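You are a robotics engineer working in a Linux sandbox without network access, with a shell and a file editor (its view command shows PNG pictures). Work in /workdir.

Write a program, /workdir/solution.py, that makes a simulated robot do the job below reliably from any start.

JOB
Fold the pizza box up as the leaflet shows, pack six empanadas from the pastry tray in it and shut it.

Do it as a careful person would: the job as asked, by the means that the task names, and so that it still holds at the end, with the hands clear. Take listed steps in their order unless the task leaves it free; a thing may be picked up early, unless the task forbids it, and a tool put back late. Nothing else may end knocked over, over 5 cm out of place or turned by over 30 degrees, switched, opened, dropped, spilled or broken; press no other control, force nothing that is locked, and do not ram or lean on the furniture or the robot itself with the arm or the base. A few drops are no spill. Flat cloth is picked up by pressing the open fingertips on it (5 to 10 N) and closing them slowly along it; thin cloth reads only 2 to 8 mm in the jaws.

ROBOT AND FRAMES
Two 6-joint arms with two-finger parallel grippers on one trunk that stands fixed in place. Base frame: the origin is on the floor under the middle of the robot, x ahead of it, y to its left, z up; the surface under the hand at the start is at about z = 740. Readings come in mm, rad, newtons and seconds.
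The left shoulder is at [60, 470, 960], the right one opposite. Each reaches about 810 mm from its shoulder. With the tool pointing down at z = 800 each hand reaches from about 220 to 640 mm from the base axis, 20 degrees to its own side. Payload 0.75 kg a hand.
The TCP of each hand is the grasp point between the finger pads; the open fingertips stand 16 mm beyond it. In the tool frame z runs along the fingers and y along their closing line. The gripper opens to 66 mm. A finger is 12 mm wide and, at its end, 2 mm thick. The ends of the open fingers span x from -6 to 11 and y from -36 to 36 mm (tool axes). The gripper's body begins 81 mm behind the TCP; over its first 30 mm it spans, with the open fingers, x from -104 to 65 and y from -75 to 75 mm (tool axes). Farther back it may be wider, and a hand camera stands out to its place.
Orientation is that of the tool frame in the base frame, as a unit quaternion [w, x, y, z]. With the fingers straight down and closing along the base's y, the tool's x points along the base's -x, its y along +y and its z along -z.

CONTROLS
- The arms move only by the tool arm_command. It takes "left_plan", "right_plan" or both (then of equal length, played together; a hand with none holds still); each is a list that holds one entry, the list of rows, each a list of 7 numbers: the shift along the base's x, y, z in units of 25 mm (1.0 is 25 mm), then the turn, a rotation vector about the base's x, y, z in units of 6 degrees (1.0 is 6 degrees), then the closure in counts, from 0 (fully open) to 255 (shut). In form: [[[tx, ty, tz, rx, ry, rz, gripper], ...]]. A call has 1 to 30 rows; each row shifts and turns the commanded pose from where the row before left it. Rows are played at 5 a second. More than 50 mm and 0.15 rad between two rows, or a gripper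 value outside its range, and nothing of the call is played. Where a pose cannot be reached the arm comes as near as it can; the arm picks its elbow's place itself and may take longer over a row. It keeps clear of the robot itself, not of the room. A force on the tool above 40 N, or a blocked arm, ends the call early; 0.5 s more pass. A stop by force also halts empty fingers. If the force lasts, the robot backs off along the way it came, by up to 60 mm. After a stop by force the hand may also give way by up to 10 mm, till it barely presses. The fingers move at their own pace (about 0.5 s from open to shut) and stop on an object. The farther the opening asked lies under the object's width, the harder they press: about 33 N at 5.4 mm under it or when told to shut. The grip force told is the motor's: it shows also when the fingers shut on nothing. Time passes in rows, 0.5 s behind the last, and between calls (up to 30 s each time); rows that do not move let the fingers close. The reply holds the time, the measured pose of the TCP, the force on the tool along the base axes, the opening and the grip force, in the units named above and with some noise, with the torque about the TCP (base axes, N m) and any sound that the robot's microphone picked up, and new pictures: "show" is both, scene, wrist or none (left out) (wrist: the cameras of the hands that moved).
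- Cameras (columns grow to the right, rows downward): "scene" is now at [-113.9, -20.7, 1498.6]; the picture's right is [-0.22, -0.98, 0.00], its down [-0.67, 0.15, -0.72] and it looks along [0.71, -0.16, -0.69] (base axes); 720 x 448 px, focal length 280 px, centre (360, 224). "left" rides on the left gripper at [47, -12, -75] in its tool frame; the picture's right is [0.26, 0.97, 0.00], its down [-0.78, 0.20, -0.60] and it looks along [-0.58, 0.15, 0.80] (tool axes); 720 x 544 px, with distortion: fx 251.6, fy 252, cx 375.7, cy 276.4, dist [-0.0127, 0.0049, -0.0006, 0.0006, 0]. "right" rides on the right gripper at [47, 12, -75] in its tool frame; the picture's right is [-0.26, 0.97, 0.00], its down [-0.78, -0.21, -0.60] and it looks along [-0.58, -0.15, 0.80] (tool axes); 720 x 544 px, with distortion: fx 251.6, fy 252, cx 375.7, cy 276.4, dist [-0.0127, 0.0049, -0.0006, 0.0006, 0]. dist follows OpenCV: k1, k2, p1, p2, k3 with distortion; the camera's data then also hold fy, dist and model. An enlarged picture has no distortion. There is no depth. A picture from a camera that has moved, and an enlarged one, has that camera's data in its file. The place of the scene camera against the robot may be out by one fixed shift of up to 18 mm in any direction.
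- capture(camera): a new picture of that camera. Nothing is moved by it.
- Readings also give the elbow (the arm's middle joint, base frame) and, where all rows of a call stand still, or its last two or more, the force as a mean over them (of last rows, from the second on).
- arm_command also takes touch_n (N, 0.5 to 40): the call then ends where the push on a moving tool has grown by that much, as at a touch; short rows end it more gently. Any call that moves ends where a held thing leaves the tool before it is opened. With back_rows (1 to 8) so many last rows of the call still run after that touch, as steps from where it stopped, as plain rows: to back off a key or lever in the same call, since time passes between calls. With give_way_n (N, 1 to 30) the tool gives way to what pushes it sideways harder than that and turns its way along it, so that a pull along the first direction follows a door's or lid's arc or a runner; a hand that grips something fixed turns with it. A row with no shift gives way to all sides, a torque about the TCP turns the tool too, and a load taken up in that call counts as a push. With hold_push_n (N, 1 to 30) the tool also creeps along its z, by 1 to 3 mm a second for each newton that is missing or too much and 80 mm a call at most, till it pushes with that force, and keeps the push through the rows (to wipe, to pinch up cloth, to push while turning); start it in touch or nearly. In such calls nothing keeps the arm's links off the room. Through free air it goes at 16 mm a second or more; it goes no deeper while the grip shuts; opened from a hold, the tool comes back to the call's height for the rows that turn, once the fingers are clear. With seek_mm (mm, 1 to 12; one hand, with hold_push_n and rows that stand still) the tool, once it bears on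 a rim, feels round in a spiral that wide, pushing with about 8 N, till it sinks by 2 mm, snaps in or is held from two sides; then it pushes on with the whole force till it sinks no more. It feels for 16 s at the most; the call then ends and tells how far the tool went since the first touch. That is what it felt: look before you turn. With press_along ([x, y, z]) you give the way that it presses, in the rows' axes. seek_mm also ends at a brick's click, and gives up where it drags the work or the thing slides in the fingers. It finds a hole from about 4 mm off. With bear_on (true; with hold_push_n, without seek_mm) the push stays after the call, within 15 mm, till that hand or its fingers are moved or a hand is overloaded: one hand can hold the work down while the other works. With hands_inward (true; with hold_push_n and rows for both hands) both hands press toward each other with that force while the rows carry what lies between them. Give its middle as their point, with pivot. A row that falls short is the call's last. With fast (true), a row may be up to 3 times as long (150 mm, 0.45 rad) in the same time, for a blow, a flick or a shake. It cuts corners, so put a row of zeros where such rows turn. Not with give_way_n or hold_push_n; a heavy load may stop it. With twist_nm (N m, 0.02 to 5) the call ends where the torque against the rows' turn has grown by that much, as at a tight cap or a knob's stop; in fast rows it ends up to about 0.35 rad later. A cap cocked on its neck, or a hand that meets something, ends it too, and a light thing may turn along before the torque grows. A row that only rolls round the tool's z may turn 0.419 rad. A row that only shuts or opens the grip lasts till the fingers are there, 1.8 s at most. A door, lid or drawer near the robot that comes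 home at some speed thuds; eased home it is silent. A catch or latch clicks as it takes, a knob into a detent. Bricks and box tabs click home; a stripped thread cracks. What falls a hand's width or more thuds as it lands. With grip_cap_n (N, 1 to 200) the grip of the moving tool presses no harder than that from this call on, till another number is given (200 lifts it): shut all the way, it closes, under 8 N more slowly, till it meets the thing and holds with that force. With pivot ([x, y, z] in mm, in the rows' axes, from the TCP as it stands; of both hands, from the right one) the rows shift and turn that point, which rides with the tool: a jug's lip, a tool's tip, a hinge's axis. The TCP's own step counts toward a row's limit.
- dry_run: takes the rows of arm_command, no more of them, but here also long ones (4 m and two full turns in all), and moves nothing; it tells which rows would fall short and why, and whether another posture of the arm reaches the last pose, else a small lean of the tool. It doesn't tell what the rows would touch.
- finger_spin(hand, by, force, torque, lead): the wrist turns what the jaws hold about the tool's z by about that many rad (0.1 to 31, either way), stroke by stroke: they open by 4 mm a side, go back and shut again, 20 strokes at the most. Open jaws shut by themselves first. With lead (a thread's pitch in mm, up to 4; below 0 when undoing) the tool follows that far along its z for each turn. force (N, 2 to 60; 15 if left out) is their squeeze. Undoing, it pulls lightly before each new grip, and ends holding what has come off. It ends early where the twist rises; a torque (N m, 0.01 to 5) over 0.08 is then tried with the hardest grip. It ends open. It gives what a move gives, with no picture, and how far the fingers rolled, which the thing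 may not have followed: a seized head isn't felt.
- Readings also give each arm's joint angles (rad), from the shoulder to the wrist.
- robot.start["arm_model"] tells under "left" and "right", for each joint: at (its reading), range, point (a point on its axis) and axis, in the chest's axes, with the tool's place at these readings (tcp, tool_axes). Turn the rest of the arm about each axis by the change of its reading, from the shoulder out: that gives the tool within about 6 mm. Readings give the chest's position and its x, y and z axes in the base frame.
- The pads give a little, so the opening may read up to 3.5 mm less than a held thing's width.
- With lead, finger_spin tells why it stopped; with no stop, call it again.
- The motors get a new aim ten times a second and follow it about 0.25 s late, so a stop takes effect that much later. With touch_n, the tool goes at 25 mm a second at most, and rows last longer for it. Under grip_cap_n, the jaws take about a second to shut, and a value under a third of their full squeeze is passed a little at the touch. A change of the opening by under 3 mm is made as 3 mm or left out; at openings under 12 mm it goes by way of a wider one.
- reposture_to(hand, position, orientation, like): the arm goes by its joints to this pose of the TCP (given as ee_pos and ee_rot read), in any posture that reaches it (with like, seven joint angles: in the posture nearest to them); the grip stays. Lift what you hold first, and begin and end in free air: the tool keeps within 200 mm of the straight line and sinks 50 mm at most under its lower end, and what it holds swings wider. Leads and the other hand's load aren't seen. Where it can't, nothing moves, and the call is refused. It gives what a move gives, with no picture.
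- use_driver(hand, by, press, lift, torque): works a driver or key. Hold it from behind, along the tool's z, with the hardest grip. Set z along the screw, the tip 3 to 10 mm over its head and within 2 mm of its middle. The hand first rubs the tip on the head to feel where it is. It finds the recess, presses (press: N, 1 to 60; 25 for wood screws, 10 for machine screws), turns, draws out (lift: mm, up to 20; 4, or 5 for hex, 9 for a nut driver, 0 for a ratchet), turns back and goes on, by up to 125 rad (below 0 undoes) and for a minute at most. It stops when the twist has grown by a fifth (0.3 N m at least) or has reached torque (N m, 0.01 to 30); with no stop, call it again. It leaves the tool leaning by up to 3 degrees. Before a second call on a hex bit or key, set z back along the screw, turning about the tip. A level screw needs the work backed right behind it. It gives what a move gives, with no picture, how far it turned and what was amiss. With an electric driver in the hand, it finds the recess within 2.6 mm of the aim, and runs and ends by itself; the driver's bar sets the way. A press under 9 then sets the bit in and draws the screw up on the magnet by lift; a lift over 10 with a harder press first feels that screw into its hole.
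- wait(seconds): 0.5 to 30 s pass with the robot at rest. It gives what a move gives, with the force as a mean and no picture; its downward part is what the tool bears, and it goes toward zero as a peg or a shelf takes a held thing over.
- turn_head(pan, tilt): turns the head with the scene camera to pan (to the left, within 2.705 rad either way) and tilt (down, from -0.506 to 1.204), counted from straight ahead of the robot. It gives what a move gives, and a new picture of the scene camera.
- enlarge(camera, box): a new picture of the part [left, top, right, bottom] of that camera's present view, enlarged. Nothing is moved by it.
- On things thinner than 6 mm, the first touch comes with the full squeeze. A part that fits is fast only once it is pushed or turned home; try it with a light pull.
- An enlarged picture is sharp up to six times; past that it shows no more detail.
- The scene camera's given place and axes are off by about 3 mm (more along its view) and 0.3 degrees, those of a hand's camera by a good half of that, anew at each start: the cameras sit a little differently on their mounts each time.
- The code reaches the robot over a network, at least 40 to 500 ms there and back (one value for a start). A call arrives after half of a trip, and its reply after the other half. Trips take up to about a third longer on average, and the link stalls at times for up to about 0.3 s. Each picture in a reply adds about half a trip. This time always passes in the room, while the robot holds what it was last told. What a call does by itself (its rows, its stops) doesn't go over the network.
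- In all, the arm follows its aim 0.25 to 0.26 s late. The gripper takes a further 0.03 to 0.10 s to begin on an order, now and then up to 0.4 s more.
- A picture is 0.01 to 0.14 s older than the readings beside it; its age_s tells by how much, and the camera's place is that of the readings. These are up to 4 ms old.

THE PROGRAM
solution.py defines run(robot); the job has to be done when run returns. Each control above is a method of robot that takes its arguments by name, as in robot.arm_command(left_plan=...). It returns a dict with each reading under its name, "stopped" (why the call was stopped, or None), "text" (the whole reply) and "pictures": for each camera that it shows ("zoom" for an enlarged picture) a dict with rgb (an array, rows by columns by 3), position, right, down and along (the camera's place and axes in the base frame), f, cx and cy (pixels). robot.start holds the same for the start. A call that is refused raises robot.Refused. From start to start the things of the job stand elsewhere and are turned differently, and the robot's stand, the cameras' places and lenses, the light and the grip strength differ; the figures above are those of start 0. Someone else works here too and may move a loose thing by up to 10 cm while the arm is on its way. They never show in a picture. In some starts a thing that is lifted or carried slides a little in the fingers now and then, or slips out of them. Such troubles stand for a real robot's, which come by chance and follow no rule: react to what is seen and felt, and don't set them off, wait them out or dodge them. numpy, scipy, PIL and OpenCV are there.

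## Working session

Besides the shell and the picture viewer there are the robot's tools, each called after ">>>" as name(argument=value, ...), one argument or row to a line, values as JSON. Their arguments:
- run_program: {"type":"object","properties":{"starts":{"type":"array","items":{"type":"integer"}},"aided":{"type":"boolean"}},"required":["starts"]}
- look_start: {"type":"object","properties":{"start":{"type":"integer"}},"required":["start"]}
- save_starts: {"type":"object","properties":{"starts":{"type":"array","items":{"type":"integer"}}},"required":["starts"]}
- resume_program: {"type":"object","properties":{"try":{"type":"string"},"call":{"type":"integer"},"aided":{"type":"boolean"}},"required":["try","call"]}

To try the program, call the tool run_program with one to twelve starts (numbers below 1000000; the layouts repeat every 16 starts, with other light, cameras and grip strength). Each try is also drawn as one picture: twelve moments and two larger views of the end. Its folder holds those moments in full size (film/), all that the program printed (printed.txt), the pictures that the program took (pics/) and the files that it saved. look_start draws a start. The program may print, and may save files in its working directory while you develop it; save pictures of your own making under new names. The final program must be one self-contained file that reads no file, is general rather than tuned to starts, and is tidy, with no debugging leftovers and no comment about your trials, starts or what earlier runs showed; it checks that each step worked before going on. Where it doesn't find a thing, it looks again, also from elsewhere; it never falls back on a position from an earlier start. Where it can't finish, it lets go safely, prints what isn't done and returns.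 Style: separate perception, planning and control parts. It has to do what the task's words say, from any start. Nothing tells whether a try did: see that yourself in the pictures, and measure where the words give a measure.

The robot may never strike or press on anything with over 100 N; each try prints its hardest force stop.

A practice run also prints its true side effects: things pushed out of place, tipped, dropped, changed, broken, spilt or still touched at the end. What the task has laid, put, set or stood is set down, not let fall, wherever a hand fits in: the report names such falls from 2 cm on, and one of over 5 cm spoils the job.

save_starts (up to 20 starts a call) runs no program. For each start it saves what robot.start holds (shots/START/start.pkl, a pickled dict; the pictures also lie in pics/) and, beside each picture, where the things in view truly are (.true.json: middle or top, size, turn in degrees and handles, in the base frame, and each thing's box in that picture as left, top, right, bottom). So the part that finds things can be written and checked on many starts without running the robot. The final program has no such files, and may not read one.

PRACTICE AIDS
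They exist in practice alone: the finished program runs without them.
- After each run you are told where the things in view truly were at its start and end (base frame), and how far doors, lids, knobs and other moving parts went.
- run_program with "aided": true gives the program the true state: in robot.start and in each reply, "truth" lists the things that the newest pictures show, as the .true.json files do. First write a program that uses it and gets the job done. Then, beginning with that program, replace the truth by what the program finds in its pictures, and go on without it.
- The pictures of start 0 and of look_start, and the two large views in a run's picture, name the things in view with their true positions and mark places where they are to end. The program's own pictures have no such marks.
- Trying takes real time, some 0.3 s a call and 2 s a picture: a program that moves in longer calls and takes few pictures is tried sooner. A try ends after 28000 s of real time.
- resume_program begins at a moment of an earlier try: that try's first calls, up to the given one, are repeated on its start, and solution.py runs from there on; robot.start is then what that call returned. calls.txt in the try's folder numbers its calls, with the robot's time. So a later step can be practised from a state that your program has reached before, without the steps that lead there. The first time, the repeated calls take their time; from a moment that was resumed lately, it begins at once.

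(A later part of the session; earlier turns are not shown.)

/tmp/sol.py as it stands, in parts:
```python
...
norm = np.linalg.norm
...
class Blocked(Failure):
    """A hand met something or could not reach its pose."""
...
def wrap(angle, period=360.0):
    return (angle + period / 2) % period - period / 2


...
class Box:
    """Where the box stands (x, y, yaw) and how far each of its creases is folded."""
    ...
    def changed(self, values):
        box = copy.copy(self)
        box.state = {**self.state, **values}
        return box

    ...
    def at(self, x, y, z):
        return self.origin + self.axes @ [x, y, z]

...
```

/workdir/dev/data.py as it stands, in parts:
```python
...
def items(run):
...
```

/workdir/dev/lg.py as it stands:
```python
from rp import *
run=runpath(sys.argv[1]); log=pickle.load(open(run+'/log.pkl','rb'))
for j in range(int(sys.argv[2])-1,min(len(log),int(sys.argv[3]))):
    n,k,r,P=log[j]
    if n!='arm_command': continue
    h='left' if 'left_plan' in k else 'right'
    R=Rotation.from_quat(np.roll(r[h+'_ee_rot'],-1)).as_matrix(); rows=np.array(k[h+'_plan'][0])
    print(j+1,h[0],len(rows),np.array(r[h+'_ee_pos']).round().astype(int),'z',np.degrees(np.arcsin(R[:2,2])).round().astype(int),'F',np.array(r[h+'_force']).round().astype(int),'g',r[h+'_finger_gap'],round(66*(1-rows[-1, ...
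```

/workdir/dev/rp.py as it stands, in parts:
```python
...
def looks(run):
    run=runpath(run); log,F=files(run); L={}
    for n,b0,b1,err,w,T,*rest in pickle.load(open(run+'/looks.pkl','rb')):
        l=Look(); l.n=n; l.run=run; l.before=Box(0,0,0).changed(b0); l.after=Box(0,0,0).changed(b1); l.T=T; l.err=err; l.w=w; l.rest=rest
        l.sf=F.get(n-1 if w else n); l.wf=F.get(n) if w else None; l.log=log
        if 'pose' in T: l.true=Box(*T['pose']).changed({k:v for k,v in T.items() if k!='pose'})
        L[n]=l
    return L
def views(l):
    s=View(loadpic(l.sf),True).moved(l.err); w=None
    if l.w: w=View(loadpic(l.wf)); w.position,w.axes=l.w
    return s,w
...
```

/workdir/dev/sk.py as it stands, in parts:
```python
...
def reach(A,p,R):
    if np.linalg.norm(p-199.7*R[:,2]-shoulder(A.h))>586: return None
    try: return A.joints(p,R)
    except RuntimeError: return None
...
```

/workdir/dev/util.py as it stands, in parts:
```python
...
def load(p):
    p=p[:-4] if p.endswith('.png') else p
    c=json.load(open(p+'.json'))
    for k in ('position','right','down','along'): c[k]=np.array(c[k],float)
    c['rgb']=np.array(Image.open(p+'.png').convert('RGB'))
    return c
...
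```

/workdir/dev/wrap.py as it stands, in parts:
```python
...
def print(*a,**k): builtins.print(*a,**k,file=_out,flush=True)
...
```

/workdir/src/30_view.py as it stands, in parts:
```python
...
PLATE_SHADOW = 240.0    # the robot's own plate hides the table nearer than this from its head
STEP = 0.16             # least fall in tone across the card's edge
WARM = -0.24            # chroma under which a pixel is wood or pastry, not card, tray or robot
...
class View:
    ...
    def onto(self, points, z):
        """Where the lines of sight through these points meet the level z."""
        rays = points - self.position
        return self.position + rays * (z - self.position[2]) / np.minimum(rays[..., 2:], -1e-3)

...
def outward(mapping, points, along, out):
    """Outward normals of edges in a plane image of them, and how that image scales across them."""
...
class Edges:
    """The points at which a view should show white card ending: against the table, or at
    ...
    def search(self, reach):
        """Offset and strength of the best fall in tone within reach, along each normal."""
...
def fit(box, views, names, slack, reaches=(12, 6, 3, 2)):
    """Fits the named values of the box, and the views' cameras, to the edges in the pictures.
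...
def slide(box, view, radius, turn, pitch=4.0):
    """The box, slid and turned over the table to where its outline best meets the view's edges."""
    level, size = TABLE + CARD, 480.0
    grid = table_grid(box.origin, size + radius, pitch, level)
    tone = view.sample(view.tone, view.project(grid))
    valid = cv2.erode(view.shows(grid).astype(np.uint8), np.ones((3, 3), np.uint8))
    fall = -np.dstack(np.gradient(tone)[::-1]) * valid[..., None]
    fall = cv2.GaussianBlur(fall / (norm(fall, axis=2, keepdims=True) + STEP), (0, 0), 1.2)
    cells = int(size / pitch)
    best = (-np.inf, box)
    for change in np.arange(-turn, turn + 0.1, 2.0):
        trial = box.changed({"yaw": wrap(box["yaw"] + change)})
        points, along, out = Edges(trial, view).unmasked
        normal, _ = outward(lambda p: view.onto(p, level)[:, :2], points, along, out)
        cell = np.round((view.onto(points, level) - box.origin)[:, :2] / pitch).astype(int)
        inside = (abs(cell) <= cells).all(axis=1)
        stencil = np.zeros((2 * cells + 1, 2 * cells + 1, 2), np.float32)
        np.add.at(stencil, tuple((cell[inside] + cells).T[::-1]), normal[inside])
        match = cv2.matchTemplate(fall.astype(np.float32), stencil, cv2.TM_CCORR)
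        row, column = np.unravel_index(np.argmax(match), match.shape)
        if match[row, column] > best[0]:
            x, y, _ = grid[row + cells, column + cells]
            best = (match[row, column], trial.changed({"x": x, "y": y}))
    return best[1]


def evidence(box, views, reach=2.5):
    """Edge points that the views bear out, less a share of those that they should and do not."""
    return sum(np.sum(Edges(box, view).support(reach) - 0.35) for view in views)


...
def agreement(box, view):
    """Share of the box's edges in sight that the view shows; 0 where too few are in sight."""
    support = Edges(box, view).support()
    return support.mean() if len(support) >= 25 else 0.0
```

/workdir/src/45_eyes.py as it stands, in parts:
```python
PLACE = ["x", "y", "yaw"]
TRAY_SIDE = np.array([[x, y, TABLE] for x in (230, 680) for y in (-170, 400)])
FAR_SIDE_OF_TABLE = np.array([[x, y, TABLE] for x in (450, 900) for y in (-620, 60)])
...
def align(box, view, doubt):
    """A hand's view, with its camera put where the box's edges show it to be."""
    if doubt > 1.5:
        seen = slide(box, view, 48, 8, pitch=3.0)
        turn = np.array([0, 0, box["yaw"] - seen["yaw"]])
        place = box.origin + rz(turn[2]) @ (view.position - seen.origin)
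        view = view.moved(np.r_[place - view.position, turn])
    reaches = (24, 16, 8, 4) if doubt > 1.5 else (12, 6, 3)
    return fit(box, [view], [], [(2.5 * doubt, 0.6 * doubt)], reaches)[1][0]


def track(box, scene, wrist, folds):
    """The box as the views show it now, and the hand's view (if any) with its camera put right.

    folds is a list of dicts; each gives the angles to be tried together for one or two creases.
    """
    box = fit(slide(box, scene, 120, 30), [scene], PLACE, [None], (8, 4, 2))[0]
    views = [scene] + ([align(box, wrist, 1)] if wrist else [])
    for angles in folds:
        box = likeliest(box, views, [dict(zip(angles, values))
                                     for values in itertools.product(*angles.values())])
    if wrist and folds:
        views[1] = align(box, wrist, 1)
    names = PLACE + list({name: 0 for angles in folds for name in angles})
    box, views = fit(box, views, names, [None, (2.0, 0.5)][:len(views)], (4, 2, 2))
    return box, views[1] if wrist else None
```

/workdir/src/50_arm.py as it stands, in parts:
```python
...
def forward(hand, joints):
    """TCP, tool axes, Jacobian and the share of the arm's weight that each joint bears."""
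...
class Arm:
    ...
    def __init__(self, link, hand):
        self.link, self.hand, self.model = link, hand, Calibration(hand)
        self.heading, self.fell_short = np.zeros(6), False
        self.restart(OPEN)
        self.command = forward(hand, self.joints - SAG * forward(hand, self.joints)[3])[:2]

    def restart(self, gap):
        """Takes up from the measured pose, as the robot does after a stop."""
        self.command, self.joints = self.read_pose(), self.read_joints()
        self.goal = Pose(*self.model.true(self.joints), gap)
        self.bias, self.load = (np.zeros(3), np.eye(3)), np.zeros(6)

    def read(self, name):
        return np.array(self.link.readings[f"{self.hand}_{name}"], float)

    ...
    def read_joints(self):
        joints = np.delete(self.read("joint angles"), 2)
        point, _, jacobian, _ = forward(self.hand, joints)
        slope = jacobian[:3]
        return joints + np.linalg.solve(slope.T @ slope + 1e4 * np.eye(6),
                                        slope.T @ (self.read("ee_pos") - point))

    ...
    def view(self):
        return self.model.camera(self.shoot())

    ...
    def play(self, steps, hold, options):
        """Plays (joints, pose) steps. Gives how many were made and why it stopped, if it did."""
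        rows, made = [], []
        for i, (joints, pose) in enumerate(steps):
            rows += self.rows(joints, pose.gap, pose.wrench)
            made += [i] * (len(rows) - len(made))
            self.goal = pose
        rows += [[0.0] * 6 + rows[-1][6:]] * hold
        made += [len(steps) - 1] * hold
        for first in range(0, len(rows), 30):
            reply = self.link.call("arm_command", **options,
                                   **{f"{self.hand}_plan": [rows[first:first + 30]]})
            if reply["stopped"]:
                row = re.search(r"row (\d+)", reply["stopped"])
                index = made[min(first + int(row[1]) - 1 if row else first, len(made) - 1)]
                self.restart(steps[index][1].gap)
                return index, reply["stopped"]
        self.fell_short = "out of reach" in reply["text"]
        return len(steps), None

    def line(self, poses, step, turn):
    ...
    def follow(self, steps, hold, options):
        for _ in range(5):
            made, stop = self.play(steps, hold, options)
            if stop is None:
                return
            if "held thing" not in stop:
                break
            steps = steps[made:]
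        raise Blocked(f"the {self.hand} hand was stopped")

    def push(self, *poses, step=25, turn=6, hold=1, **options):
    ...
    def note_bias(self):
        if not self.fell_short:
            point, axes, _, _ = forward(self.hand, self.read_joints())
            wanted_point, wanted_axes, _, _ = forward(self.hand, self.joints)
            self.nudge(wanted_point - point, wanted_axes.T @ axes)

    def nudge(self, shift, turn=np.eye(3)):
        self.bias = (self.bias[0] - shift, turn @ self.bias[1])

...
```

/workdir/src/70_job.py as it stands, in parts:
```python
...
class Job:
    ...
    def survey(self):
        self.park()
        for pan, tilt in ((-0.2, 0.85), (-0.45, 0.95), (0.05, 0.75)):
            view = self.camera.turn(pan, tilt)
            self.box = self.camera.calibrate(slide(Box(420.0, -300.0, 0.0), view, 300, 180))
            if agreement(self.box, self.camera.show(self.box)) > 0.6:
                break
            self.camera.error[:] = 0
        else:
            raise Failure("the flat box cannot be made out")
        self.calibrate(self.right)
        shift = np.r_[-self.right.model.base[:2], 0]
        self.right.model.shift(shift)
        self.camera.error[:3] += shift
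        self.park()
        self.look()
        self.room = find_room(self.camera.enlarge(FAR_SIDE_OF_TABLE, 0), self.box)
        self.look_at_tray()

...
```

View /workdir/v/s.png

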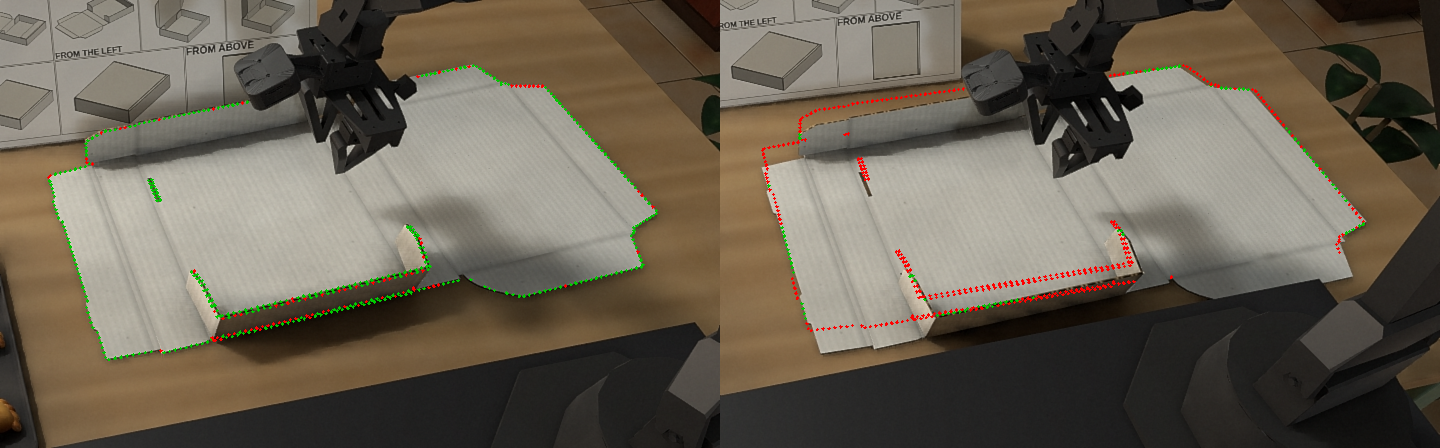

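```bash
cd /workdir/dev && python3 lg.py 059_start6 505 554 q; echo; python3 lg.py 059_start9 240 325 q
```

```text
505 r 3 [ 385 -147  831] z [ 0 -3] F [-4 -4  0] g 65.9 66 f 0 q [46 32 89 -2 62 45]  
506 r 4 [ 385 -146  769] z [-1 -4] F [2 1 2] g 65.9 66 f 0 q [46 39 90 -2 54 45]  
507 r 6 [ 384 -146  758] z [ 0 -3] F [-4 -5 20] g 64.7 66 f 0 q [46 40 91 -2 52 45]  
508 r 8 [ 384 -148  758] z [ 0 -3] F [ 5  6 20] g 60.5 56 f 6 q [46 40 91 -2 52 45]  
509 r 2 [ 384 -149  760] z [0 1] F [ 4  7 20] g 60.3 50 f 6 q [44 38 94  1 47 41]  
510 r 14 [ 384 -169  775] z [-1 45] F [ 6  5 16] g 51.4 54 f 0 q [ 26  34 116  81  41 -47]  
512 r 13 [ 384 -150  772] z [-1 10] F [-3 -4  2] g 65.5 66 f 0 q [ 41  34 100  12  41  30]  
513 r 5 [ 385 -149  836] z [0 0] F [ 0 -1 -2] g 65.5 66 f 0 q [45 30 91  0 59 43]  
514 r 3 [ 382 -150  825] z [-1 -1] F [-2 -2  1] g 65.5 66 f 0 q [45 31 91  0 59 43]  
517 r 3 [ 384 -146  833] z [ 0 -3] F [-4 -5  1] g 65.5 66 f 0 q [46 32 89 -2 62 45]  
518 r 4 [ 381 -150  770] z [ 0 -4] F [0 1 1] g 65.5 66 f 0 q [46 38 92 -3 54 46]  
519 r 6 [ 381 -150  759] z [-1 -4] F [-11 -12  22] g 63.6 66 f 0 q [46 40 91 -3 53 44]  
520 r 8 [ 380 -148  758] z [-1 -3] F [ 2  5 20] g 57.3 56 f 3 q [46 39 91 -2 52 44]  
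521 r 2 [ 380 -149  760] z [-1  1] F [ 3  6 19] g 57.1 50 f 7 q [45 38 94  1 48 41]  
522 r 14 [ 381 -166  774] z [-2 45] F [ 2  4 16] g 49.4 52 f 0 q [ 26  34 116  81  42 -46]  
524 r 13 [ 382 -165  776] z [-2 46] F [0 1 3] g 53.8 66 f 0 q [ 26  34 116  82  42 -46]  OOR
525 r 5 [ 370 -174  823] z [-2 37] F [ 0  0 -3] g 65.7 66 f 0 q [ 29  23 118  60  38 -22]  
526 r 7 [ 386 -153  838] z [0 0] F [-4 -4  0] g 65.7 66 f 0 q [44 29 92 -1 58 43]  
529 r 2 [ 374 -159  812] z [-2 -5] F [-3 -4 -1] g 65.7 66 f 0 q [46 33 91 -2 61 45]  
530 r 4 [ 382 -152  773] z [ 0 -3] F [0 0 2] g 65.7 66 f 0 q [45 37 92 -2 53 43]  
531 r 6 [ 381 -156  759] z [ 0 -3] F [-4 -4 13] g 65.1 66 f 0 q [45 38 94 -3 50 45]  
532 r 8 [ 381 -158  758] z [ 0 -3] F [ 4  7 18] g 60.9 56 f 8 q [45 38 94 -3 49 44]  
533 r 2 [ 381 -159  760] z [0 1] F [ 3  6 19] g 60.9 50 f 7 q [44 36 97  1 46 40]  
534 r 14 [ 380 -180  775] z [-2 45] F [ 2  5 17] g 51.2 54 f 0 q [ 24  33 118  81  42 -48]  
536 r 13 [ 380 -179  777] z [-2 46] F [-1  1  4] g 55.4 66 f 0 q [ 24  33 118  81  43 -48]  OOR
537 r 5 [ 369 -188  824] z [-1 36] F [ 0  0 -1] g 65.5 66 f 0 q [ 28  21 120  60  38 -24]  
538 r 7 [ 377 -161  821] z [-1 -1] F [-3 -3  0] g 65.5 66 f 0 q [45 30 95 -1 57 43]  
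541 r 3 [ 381 -168  837] z [-1 -1] F [ 4  4 -2] g 65.5 66 f 0 q [43 28 95  0 59 41]  
542 r 4 [ 377 -174  768] z [-2 -2] F [1 1 2] g 65.5 66 f 0 q [43 35 97  0 50 41]  
543 r 6 [ 376 -174  758] z [-2 -2] F [-6 -4 17] g 65.9 66 f 2 q [43 36 97  0 49 40]  
544 r 1 [ 376 -173  773] z [-2 -2] F [ 0 -1 -4] g 65.5 66 f 0 q [43 35 97  0 51 39]  
545 r 6 [ 376 -173  759] z [-2 -2] F [-7 -6 12] g 65.9 66 f 1 q [43 36 97  0 49 40]  
546 r 8 [ 376 -175  758] z [-2 -2] F [ 0 -1 20] g 62.2 56 f 8 q [43 36 98  0 49 39]  
547 r 2 [ 376 -176  761] z [-2  2] F [ 3  0 21] g 61.9 50 f 7 q [ 42  35 100   4  45  36]  
548 r 14 [ 375 -190  774] z [-4 45] F [ 5  3 16] g 49.6 52 f 0 q [ 23  33 118  78  44 -49]  
550 r 13 [ 375 -189  775] z [-4 45] F [ 0 -1  6] g 52.7 66 f 0 q [ 23  33 118  78  44 -49]  OOR
551 r 5 [ 365 -199  825] z [-3 36] F [ 0 -1 -3] g 65.7 66 f 0 q [ 26  21 120  58  40 -26]  
552 r 7 [ 374 -174  822] z [ 1 -2] F [-2 -4  0] g 65.7 66 f 0 q [44 27 99 -3 54 40]  

240 r 13 [ 274 -329  772] z [-9  0] F [ 5  2 -3] g 65.6 66 f 0 q [ 30  16 136   8  36 -70]  
241 r 5 [ 270 -328  834] z [2 1] F [ 4  3 -3] g 65.6 66 f 0 q [ 34  -1 141  -1  39 -59]  
242 r 3 [ 273 -328  832] z [2 1] F [-3 -3  1] g 65.6 66 f 0 q [ 34  -1 140  -1  38 -59]  
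245 r 3 [ 275 -326  831] z [4 1] F [ 4  3 -2] g 65.6 66 f 0 q [ 35  -1 142  -3  36 -56]  
246 r 4 [ 272 -327  768] z [5 1] F [2 1 2] g 65.6 66 f 0 q [ 36  12 145  -7  19 -52]  
247 r 6 [ 272 -328  758] z [4 1] F [-11  -6  29] g 64.2 66 f 0 q [ 35  14 144  -5  17 -54]  
248 r 1 [ 270 -329  769] z [4 1] F [-1  0 -4] g 65.6 66 f 0 q [ 35  12 144  -4  21 -56]  
249 r 6 [ 272 -329  758] z [4 1] F [-10  -6  26] g 64.3 66 f 0 q [ 35  14 144  -5  18 -54]  
250 r 1 [ 272 -330  768] z [3 1] F [-1 -2 -4] g 65.6 66 f 0 q [ 35  12 144  -4  21 -56]  
251 r 6 [ 274 -330  758] z [4 1] F [-11  -8  28] g 64.3 66 f 0 q [ 34  14 144  -5  18 -54]  
252 r 8 [ 277 -329  758] z [4 1] F [-2 -2 25] g 56.6 56 f 0 q [ 34  15 143  -5  19 -56]  
253 r 2 [ 278 -330  759] z [0 1] F [-2 -1 20] g 55.9 50 f 7 q [ 32  15 141   1  23 -62]  
254 r 14 [ 297 -332  768] z [-44  -1] F [-8 -1 18] g 49.4 52 f 0 q [ 21  38 108  14  77 -82]  
256 r 13 [ 283 -331  771] z [-9  0] F [ 4  2 -3] g 66.0 66 f 0 q [ 29  17 134   7  37 -72]  
257 r 5 [ 278 -330  832] z [2 1] F [ 4  2 -2] g 66.0 66 f 0 q [ 33   0 140  -1  39 -61]  
258 r 3 [ 274 -328  831] z [1 0] F [3 2 2] g 66.0 66 f 0 q [ 34   0 140  -1  39 -59]  
261 r 2 [ 278 -324  828] z [4 1] F [2 1 1] g 66.0 66 f 0 q [ 35   0 141  -3  35 -56]  
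262 r 4 [ 280 -322  774] z [5 1] F [1 2 3] g 66.0 66 f 0 q [ 36  11 143  -6  21 -52]  
263 r 6 [ 278 -322  758] z [5 1] F [0 3 4] g 66.0 66 f 0 q [ 35  15 143  -6  18 -53] STOP 
264 r 4 [ 276 -323  758] z [4 1] F [ 2  0 -3] g 66.0 66 f 0 q [ 36  15 143  -6  19 -53]  
265 r 6 [ 279 -321  873] z [5 1] F [ 0  1 -4] g 66.0 66 f 0 q [ 36  -8 138  -3  45 -56]  
267 r 6 [ 281 -326  832] z [2 0] F [2 2 2] g 66.0 66 f 0 q [ 34   1 139  -1  39 -58]  
270 r 3 [ 279 -325  830] z [4 1] F [ 4  2 -2] g 66.0 66 f 0 q [ 35   0 141  -3  36 -56]  
271 r 4 [ 278 -322  770] z [4 1] F [1 1 2] g 66.0 66 f 0 q [ 36  12 143  -5  21 -53]  
272 r 6 [ 279 -323  757] z [4 1] F [-8 -4 33] g 66.0 66 f 0 q [ 35  15 143  -6  18 -53]  
273 r 8 [ 278 -323  758] z [4 1] F [-2  0 12] g 63.9 56 f 3 q [ 35  15 143  -5  18 -53] STOP 
274 r 6 [ 281 -324  836] z [2 1] F [ 0 -1 -4] g 66.0 66 f 0 q [ 34   0 139  -1  39 -59]  
275 r 3 [ 282 -324  833] z [2 1] F [-1 -1  1] g 66.0 66 f 0 q [ 34   1 139  -1  39 -58]  
278 r 3 [ 277 -324  829] z [4 1] F [ 4  2 -1] g 66.0 66 f 0 q [ 35   0 141  -3  36 -56]  
279 r 4 [ 277 -324  770] z [5 1] F [2 0 1] g 66.0 66 f 0 q [ 36  12 143  -6  20 -53]  
280 r 6 [ 275 -324  758] z [4 1] F [-7 -6 34] g 66.0 66 f 0 q [ 36  15 143  -6  18 -53]  
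281 r 8 [ 277 -324  758] z [4 1] F [-2 -2 22] g 59.4 56 f 9 q [ 35  15 143  -5  18 -54]  
282 r 2 [ 278 -324  759] z [1 1] F [-1 -2 21] g 59.3 50 f 8 q [ 34  16 140   1  23 -61]  
283 r 14 [ 297 -328  768] z [-44  -1] F [-6  0 21] g 49.0 51 f 0 q [ 21  38 107  14  77 -81]  
285 r 13 [ 280 -326  771] z [-9  0] F [ 4  2 -3] g 65.6 66 f 0 q [ 30  17 134   8  37 -70]  
286 r 5 [ 276 -325  832] z [1 1] F [ 4  3 -2] g 65.6 66 f 0 q [ 34   0 139  -1  39 -59]  
287 r 3 [ 277 -326  832] z [2 0] F [-4 -3  2] g 65.6 66 f 0 q [ 34   0 139  -1  39 -58]  
290 r 3 [ 277 -323  829] z [5 1] F [ 4  2 -1] g 65.6 66 f 0 q [ 35  -1 141  -3  35 -55]  
291 r 4 [ 276 -323  770] z [4 1] F [0 1 2] g 65.6 66 f 0 q [ 36  12 143  -5  21 -54]  
292 r 6 [ 276 -324  758] z [5 1] F [-5 -4 38] g 66.0 66 f 2 q [ 36  15 143  -6  18 -52]  
293 r 8 [ 276 -323  758] z [5 1] F [-1  2 12] g 66.0 56 f 1 q [ 36  15 143  -6  18 -52] STOP 
294 r 6 [ 280 -324  835] z [2 1] F [-1  0 -4] g 65.6 66 f 0 q [ 34   0 139  -1  39 -59]  
295 r 3 [ 278 -324  832] z [2 1] F [0 0 2] g 65.6 66 f 0 q [ 34   0 139  -1  39 -58]  
298 r 3 [ 276 -325  829] z [4 1] F [ 4  2 -2] g 65.6 66 f 0 q [ 36  -1 141  -3  36 -55]  
299 r 4 [ 275 -323  770] z [5 1] F [2 1 2] g 65.6 66 f 0 q [ 36  12 143  -5  21 -53]  
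300 r 6 [ 275 -324  758] z [5 1] F [-8 -4 34] g 66.0 66 f 1 q [ 36  15 143  -6  18 -53]  
301 r 8 [ 276 -325  758] z [4 1] F [-4  5 20] g 58.3 56 f 9 q [ 35  15 143  -5  18 -54]  
302 r 2 [ 277 -326  759] z [1 1] F [-4  3 17] g 58.3 50 f 8 q [ 33  15 141   1  23 -61]  
303 r 14 [ 280 -328  763] z [-9  0] F [-1  0 12] g 51.6 51 f 0 q [ 29  18 134   8  36 -71] STOP 
304 r 5 [ 275 -324  835] z [2 1] F [ 4  2 -2] g 65.5 66 f 0 q [ 35  -1 140  -2  39 -58]  
305 r 3 [ 277 -326  831] z [2 1] F [-3 -2  2] g 65.5 66 f 0 q [ 34   0 140  -1  38 -59]  
308 r 3 [ 278 -326  832] z [5 1] F [ 4  2 -2] g 65.5 66 f 0 q [ 35  -1 141  -3  36 -56]  
309 r 4 [ 277 -324  771] z [5 1] F [2 0 2] g 65.5 66 f 0 q [ 36  12 143  -6  21 -52]  
310 r 6 [ 276 -325  758] z [5 1] F [-6 -3 30] g 66.0 66 f 1 q [ 35  15 144  -5  17 -54]  
311 r 8 [ 276 -326  758] z [4 1] F [-5  2 20] g 59.6 56 f 9 q [ 35  15 143  -4  18 -55]  
312 r 2 [ 278 -327  759] z [0 1] F [-4  3 17] g 59.4 50 f 8 q [ 33  15 141   2  23 -62]  
313 r 14 [ 295 -330  767] z [-44   0] F [-8  1 20] g 48.4 51 f 0 q [ 21  38 108  14  76 -81]  
315 r 13 [ 280 -328  771] z [-9  0] F [ 4  2 -1] g 65.7 66 f 0 q [ 29  16 135   8  36 -70]  
316 r 5 [ 275 -328  834] z [2 1] F [ 4  2 -2] g 65.7 66 f 0 q [ 34  -1 140  -1  39 -59]  
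317 r 3 [ 278 -327  830] z [2 0] F [-4 -2  2] g 65.7 66 f 0 q [ 34   0 140  -1  38 -59]  
320 r 3 [ 279 -325  830] z [4 1] F [ 4  2 -1] g 65.7 66 f 0 q [ 35  -1 141  -3  35 -56]  
321 r 4 [ 279 -324  769] z [4 1] F [0 1 2] g 65.7 66 f 0 q [ 35  12 143  -5  21 -53]  
322 r 6 [ 279 -325  758] z [5 1] F [-4 -2 26] g 66.0 66 f 1 q [ 35  15 143  -6  18 -52]  
323 r 8 [ 279 -325  758] z [5 1] F [-2  1 11] g 65.8 56 f 0 q [ 35  15 143  -6  18 -52] STOP 
324 r 6 [ 281 -326  835] z [2 1] F [-1 -1 -5] g 65.7 66 f 0 q [ 34   0 139  -1  39 -58]  
325 r 3 [ 281 -326  831] z [2 1] F [0 1 2] g 65.7 66 f 0 q [ 33   1 139  -1  38 -59]  
```

```bash
cd /workdir/dev && python3 - <<'E'
from rp import *
log=pickle.load(open('/workdir/runs/059_start6/log.pkl','rb'))
for j in (510,522,524,512):
    n,k,r,P=log[j-1]; print(j,{a:b for a,b in k.items() if 'plan' not in a}); print(np.array(k['right_plan'][0])[[0,1,2,-2,-1]].round(2).tolist()); print(r['text'][:420] if j==524 else '')
print([ (j['range']) for j in pickle.load(open(glob.glob('/workdir/shots/*/start.pkl')[0],'rb'))['arm_model']['right']['joints']] if 1 else '')
E
cat x1.py | head -50
```

```text
510 {'grip_cap_n': 17}
[[0.01, 0.01, 0.0, 0.0, -0.0, -0.0, 62.87], [-0.0, -0.0, 0.0, -0.0, 0.0, 0.0, 62.87], [-0.02, -0.08, 0.07, 0.65, 0.03, -0.0, 63.53], [0.01, -0.08, 0.03, 0.67, 0.01, -0.04, 47.67], [0.0, 0.0, 0.0, 0.0, 0.0, 0.0, 47.67]]

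522 {'grip_cap_n': 20}
[[-0.02, 0.2, -0.09, -0.04, 0.03, -0.0, 76.12], [0.0, -0.0, 0.0, -0.0, 0.0, -0.0, 76.12], [-0.0, -0.2, 0.15, 0.68, 0.01, -0.0, 76.66], [0.01, -0.07, 0.03, 0.67, 0.01, -0.04, 55.68], [0.0, 0.0, 0.0, 0.0, 0.0, 0.0, 55.68]]

524 {}
[[0.0, 0.0, 0.0, -0.0, -0.0, -0.0, 47.95], [0.26, 0.29, 0.28, -0.77, -0.28, 0.05, 44.4], [-0.01, 0.1, -0.04, -0.83, -0.02, 0.01, 40.84], [0.0, 0.07, -0.09, -0.85, -0.04, -0.01, 0.0], [0.0, 0.07, -0.09, -0.85, -0.04, -0.01, 0.0]]
time_s: 988.2
left_ee_pos: [268.5, 559.7, 987.9]
left_ee_rot: [-0.001, 0.707, 0.707, 0.002]
left_force: [-0.2, -0.4, 0.0]
left_ft_torque: [-0.01, 0.01, -0.01]
left_finger_gap: 65.9
left_finger_force: 0.1
left_joint angles: [-0.403, -0.41, 0.0, 2.22, -0.003, 1.328, -1.974]
left_elbow: [0.0, 443.9, 1259.1]
right_ee_pos: [381.7, -164.8, 776.0]
right_ee_rot: [-0.014, -0.012, 0.92, 0.391]
right_force: [0.1, 1.2, 3.3]
righ
512 {}
[[0.0, 0.0, 0.0, 0.0, -0.0, -0.0, 39.94], [0.26, 0.3, 0.27, -0.77, -0.28, 0.05, 35.46], [-0.01, 0.11, -0.04, -0.83, -0.02, 0.01, 30.98], [0.0, 0.07, -0.09, -0.85, -0.04, -0.01, 0.0], [0.0, 0.07, -0.09, -0.85, -0.04, -0.01, 0.0]]


def trial(job,crease,N,cap,r0,r1,rows,tag,sq=8,**kw):
    arm=job.right; job.look(); box=job.box.changed({crease.panel:0.0}); st=Stroke(box,crease,100); st.PUSH=N; st.roll=r0
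    job.land(st); f0=arm.read('force')[2]
    ok=arm.attempt(st.above(0,push=N),st.grip(),hold=4,grip_cap_n=cap)
    x,_=st.hinge.local(arm.fingertip(crease.finger)); g0,n0=arm.gap,arm.read('finger_force'); dx=x-st.inset
    if ok and x<st.inset-2.5: st.inset=x; ok=arm.attempt(st.grip(),hold=2)
    rolls=np.linspace(r0,r1,rows+1)[1:]
    if ok: ok=arm.attempt(*[st.folding(st.lifted(r),r,sq) for r in rolls],hold=0,show='wrist')
    T=D.T.get(crease.panel,np.nan); x1,z1=st.hinge.local(arm.fingertip(crease.finger))
    print(f'{tag} N{N} cap{cap} r0 {r0} r1 {r1} rows {rows}: land F{f0:.0f} lvl {st.level:.1f} dx {dx:.1f} g{g0} n{n0:.0f} -> {"" if ok else "STOP"} phi {T:.1f}/{st.lifted(r1):.0f} g{arm.gap} n{arm.read("finger_force"):.0f} dx {x1-st.inset:.1f} F{arm.read("force")[2]:.0f} #{D.n}')
    arm.attempt(st.above(0,r1,66,10),st.above(10,0,66),hold=0,grip_cap_n=200); arm.move(st.hover(),hold=1,show='wrist'); print('    rest',D.T.get(crease.panel))
def expt(job):
    job.place('far side'); c=FAR_SIDE
    job.right.travel(Stroke(job.box,c,100).hover(),hold=2); job.look(job.right)
    for a in ((21,12,-2.8,3,2),(21,20,-2.8,3,2),(30,25,-2.8,3,2),(21,20,-4.5,3,2),(21,20,-1.2,3,2),(21,12,-2.8,8,3),(21,20,-2.8,8,3),(30,25,-2.8,8,3),(21,20,-2.8,8,2),(21,20,-2.8,8,8),(21,20,-1.2,8,3),(21,20,-4.5,8,3)):
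        trial(job,c,*a,'T')
Job.steps=lambda self:[('survey',self.survey),('x',lambda:expt(self))]Traceback (most recent call last):
  File "<stdin>", line 5, in <module>
KeyError: 'joints'
```

```bash
cd /workdir/dev && python3 - <<'E'
from rp import *
log=pickle.load(open('/workdir/runs/059_start6/log.pkl','rb'))
for j in (522,523,524,525,805,806,807,808,809):
    n,k,r,P=log[j-1]; h='left' if j>800 else 'right'; print(j,n,len(k.get(h+'_plan',[[]])[0]),r['time_s'],r[h+'_ee_pos'],r[h+'_force'],r['stopped'],[l for l in r['text'].split('\n') if not l.startswith(('left_','right_','time','chest','head'))])
    if j>800 and h+'_plan' in k: print('   sum',(np.array(k[h+'_plan'][0])[:,:3].sum(0)*25).round(), (np.array(k[h+'_plan'][0])[:2,:3]*25).round())
s=pickle.load(open(glob.glob('/workdir/shots/*/start.pkl')[0],'rb'))['arm_model']['right']; print(str(s)[:1200])
E
grep -rhoE "out of reach[^\"]{0,160}" ../runs/0[0-5]*/out.txt ../runs/0[0-5]*/printed.txt 2>/dev/null | sed 's/[0-9.]\+/N/g' | sort | uniq -c | sort -rn | head -5
```

```text
522 arm_command 14 984.0 [381.0, -166.4, 774.3] [2.5, 3.6, 16.2] None ["right joints allow a turn about the tool's z of: [3.84, -2.269]"]
523 wait 0 986.1 [381.0, -166.4, 774.2] [2.4, 5.1, 16.1] None []
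524 arm_command 13 988.2 [381.7, -164.8, 776.0] [0.1, 1.2, 3.3] None ["right hand out of reach, approached as far as the arm can: row 1 (row 1: the arm can't take that pose from this posture; short by 0.0 mm and 0.07 rad)", "right joints allow a turn about the tool's z of: [3.84, -2.269]"]
525 arm_command 5 989.9 [369.6, -173.6, 823.1] [0.5, 0.4, -2.7] None ["right joints allow a turn about the tool's z of: [3.316, -2.618]"]
805 arm_command 2 1508.0 [283.3, -98.3, 810.5] [-0.1, -0.3, 0.5] None ["left joints allow a turn about the tool's z of: [1.222, -4.887]", 'stops so far: 2, the hardest at 48 N']
   sum [ 2. -4. 13.] [[ 2. -4. 13.]
 [ 0.  0.  0.]]
806 arm_command 3 1509.0 [282.2, -113.5, 793.4] [-2.2, 6.2, 2.4] None ["left hand out of reach, approached as far as the arm can: row 2 (row 2: the arm would meet the robot's body; short by 12.0 mm and 0.0 rad)", "left joints allow a turn about the tool's z of: [0.0, -4.887]", 'stops so far: 2, the hardest at 48 N']
   sum [ -1. -23. -35.] [[ -3. -13. -23.]
 [  1. -10. -11.]]
807 arm_command 2 1509.8 [282.2, -113.6, 793.4] [-1.2, 7.1, 2.1] None ["left hand out of reach, approached as far as the arm can: row 1 (row 1: the arm would meet the robot's body; short by 17.0 mm and 0.0 rad)", "left joints allow a turn about the tool's z of: [0.0, -4.887]", 'stops so far: 2, the hardest at 48 N']
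   sum [  1. -11. -13.] [[  1. -11. -13.]
 [  0.   0.   0.]]
808 arm_command 3 1511.0 [283.2, -120.9, 797.9] [-2.3, 5.9, 0.9] None ["left joints allow a turn about the tool's z of: [0.0, -4.887]", 'stops so far: 2, the hardest at 48 N']
   sum [ 1. -7.  5.] [[ 0. -4.  3.]
 [ 1. -4.  3.]]
809 arm_command 4 1511.9 [285.3, -129.6, 792.9] [-2.8, 6.9, 1.1] None ["left hand out of reach, approached as far as the arm can: row 1 (row 1: the arm would meet the robot's body; short by 15.0 mm and 0.0 rad)", "left joints allow a turn about the tool's z of: [0.0, -4.887]", 'stops so far: 2, the hardest at 48 N']
   sum [  6. -30.   1.] [[  5. -21. -13.]
 [  1.  -5.   7.]]
{'at': [0.87389, 0.11432, 0.00017, 1.39033, 0.00227, 1.64916, 0.87232], 'range': [[-3.05433, 3.05433], [-1.81514, 1.22173], [0.0, 0.0], [0.03491, 3.10669], [-3.05433, 3.05433], [-1.8326, 2.19911], [-3.05433, 3.05433]], 'point': [[60.0, -470.0, -48.0], [60.0, -470.0, 0.0], [60.0, -470.0, 0.0], [119.9, -398.4, 291.3], [248.0, -245.4, 304.5], [312.0, -168.8, 311.1], [311.0, -169.7, 206.4]], 'axis': [[0.0, 0.0, 1.0], [-0.7669, 0.6418, 0.0], [0.0, 0.0, 0.0], [-0.7669, 0.6418, 0.0], [0.6404, 0.7652, 0.0662], [-0.767, 0.6417, 0.0022], [-0.0095, -0.0079, -0.9999]], 'slides': [False, False, False, False, False, False, False], 'tcp': [310.2, -170.4, 111.4], 'tool_axes': [[-1.0, -0.0009, 0.0087], [-0.001, 1.0, -0.0079], [-0.0087, -0.0079, -0.9999]]}
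     14 out of reach, approached as far as the arm can: row N (row N: the arm would meet the robot's body; short by N mm and N rad)
      7 out of reach, approached as far as the arm can: row N (row N: the arm can't take that pose from this posture; short by N mm and N rad)
      5 out of reach, approached as far as the arm can: row N (row N: joint N at its end (N is at the shoulder); short by N mm and N rad)
      5 out of reach {p} {ik(sNh,p-sNbase,R)}')
      2 out of reach [ N -N  N] None
```

```bash
cd /workdir && python3 - <<'E'
import re
def sub(f,a,b,c=1):
    s=open(f).read(); assert s.count(a)>=1,(f,a); open(f,'w').write(s.replace(a,b) if c==0 else s.replace(a,b,c))
f='src/50_arm.py'
sub(f,'''            if reply["stopped"]:
                row = re.search(r"row (\\d+)", reply["stopped"])
                index = made[min(first + int(row[1]) - 1 if row else first, len(made) - 1)]
                self.restart(steps[index][1].gap)
                return index, reply["stopped"]
        self.fell_short = "out of reach" in reply["text"]
        return len(steps), None
''','''            stop = reply["stopped"] or "".join(re.findall("out of reach.*", reply["text"]))
            if stop:
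                row = re.search(r"row (\\d+)", stop)
                index = made[min(first + int(row[1]) - 1 if row else first, len(made) - 1)]
                self.restart(steps[index][1].gap)
                return index, stop
        return len(steps), None
''')
sub(f,'''        for _ in range(5):
            made, stop = self.play(steps, hold, options)
            if stop is None:
                return
            if "held thing" not in stop:
                break
            steps = steps[made:]
        raise Blocked(f"the {self.hand} hand was stopped")
''','''        """Plays steps, going on where a thing has left the grip or a pose is just out of reach."""
        for _ in range(5):
            made, stop = self.play(steps, hold, options)
            if stop is None:
                return
            if "out of reach" in stop and norm(steps[made][1].point - self.goal.point) < 12:
                made += 1
            elif "held thing" not in stop:
                break
            steps = steps[made:]
            if not steps:
                return
        raise Blocked(f"the {self.hand} hand was stopped")
''')
sub(f,'''        if not self.fell_short:
            point, axes, _, _ = forward(self.hand, self.read_joints())
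            wanted_point, wanted_axes, _, _ = forward(self.hand, self.joints)
            self.nudge(wanted_point - point, wanted_axes.T @ axes)
''','''        point, axes, _, _ = forward(self.hand, self.read_joints())
        wanted_point, wanted_axes, _, _ = forward(self.hand, self.joints)
        self.nudge(wanted_point - point, wanted_axes.T @ axes)
''')
sub(f,'''        self.heading, self.fell_short = np.zeros(6), False
''','''        self.heading = np.zeros(6)
''')
f='src/30_view.py'
sub(f,'''    """The box, slid and turned over the table to where its outline best meets the view's edges."""''',
'''    """The box, slid and turned over the table to where its outline meets the view's edges:
    a few different places, the best one first."""''')
sub(f,'''    best = (-np.inf, box)
    for change''','''    peaks = []
    for change in np.arange(-turn, turn + 0.1, 2.0):
    for change''') if 0 else None
s=open(f).read()
a=s.index('    best = (-np.inf, box)\n'); b=s.index('def evidence(')
s=s[:a]+'''    peaks = []
    for change in np.arange(-turn, turn + 0.1, 2.0):
        trial = box.changed({"yaw": wrap(box["yaw"] + change)})
        points, along, out = Edges(trial, view).unmasked
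        normal, _ = outward(lambda p: view.onto(p, level)[:, :2], points, along, out)
        cell = np.round((view.onto(points, level) - box.origin)[:, :2] / pitch).astype(int)
        inside = (abs(cell) <= cells).all(axis=1)
        stencil = np.zeros((2 * cells + 1, 2 * cells + 1, 2), np.float32)
        np.add.at(stencil, tuple((cell[inside] + cells).T[::-1]), normal[inside])
        match = cv2.matchTemplate(fall.astype(np.float32), stencil, cv2.TM_CCORR)
        for _ in range(2):
            _, score, _, (column, row) = cv2.minMaxLoc(match)
            x, y, _ = grid[row + cells, column + cells]
            peaks.append((score, trial.changed({"x": x, "y": y})))
            cv2.circle(match, (column, row), 2, -1e9, -1)
    return [place for _, place in sorted(peaks, key=lambda peak: -peak[0])[:5]]


def locate(box, view, radius, turn):
    """The box where a view from the head shows it, up to so far from where it was."""
    fitted = [fit(place, [view], PLACE, [None], (8, 4, 2))[0]
              for place in slide(box, view, radius, turn)]
    return max(fitted, key=lambda place: evidence(place, [view]))


'''+s[b:]
s=s.replace('STEP = 0.16 ','PLACE = ["x", "y", "yaw"]\nSTEP = 0.16 ',1)
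open(f,'w').write(s)
f='src/45_eyes.py'
sub(f,'PLACE = ["x", "y", "yaw"]\n','')
sub(f,'seen = slide(box, view, 48, 8, pitch=3.0)','seen = slide(box, view, 48, 8, pitch=3.0)[0]')
sub(f,'box = fit(slide(box, scene, 120, 30), [scene], PLACE, [None], (8, 4, 2))[0]','box = locate(box, scene, 120, 30)')
f='src/70_job.py'
sub(f,'slide(Box(420.0, -300.0, 0.0), view, 300, 180))','slide(Box(420.0, -300.0, 0.0), view, 300, 180)[0])')
E
cd dev && cat > t11.py <<'E'
from rp import *
for run,ns in (('059_start13',(536,539)),('059_start6',(774,782))):
    L=looks(run)
    for n in ns:
        l=L[n]; s,w=views(l); t=time.time(); b=locate(l.before,s,120,30); print(n,time.time()-t,np.array([b[k] for k in PLACE])-l.T['pose'],agreement(b,s),[tuple(round(float(c[k]-v)) for k,v in zip(PLACE,l.T['pose'])) for c in slide(l.before,s,120,30)])
E
python3 t11.py
```

```text
536 0.5978872776031494 [-3.8  0.7 -0.1] 0.82441056 [(16, 2, -4), (16, 2, -2), (16, 2, 0), (16, 2, 2), (-4, 2, 0)]
539 0.5885148048400879 [-3.6  0.9  0.2] 0.7762892 [(16, 2, -3), (-4, 2, 1), (8, 2, -1), (16, -2, -1), (16, 2, 1)]
774 0.5901308059692383 [ 4.2 -1.5 -0.2] 0.71448034 [(23, 1, -3), (-1, -3, 1), (31, 5, -5), (11, 1, -1), (27, -3, -5)]
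782 0.5845093727111816 [ 4.4 -1.5 -0.3] 0.75031894 [(3, -3, 1), (7, 1, -1), (19, 1, -3), (-1, 5, 1), (15, -3, -1)]
```

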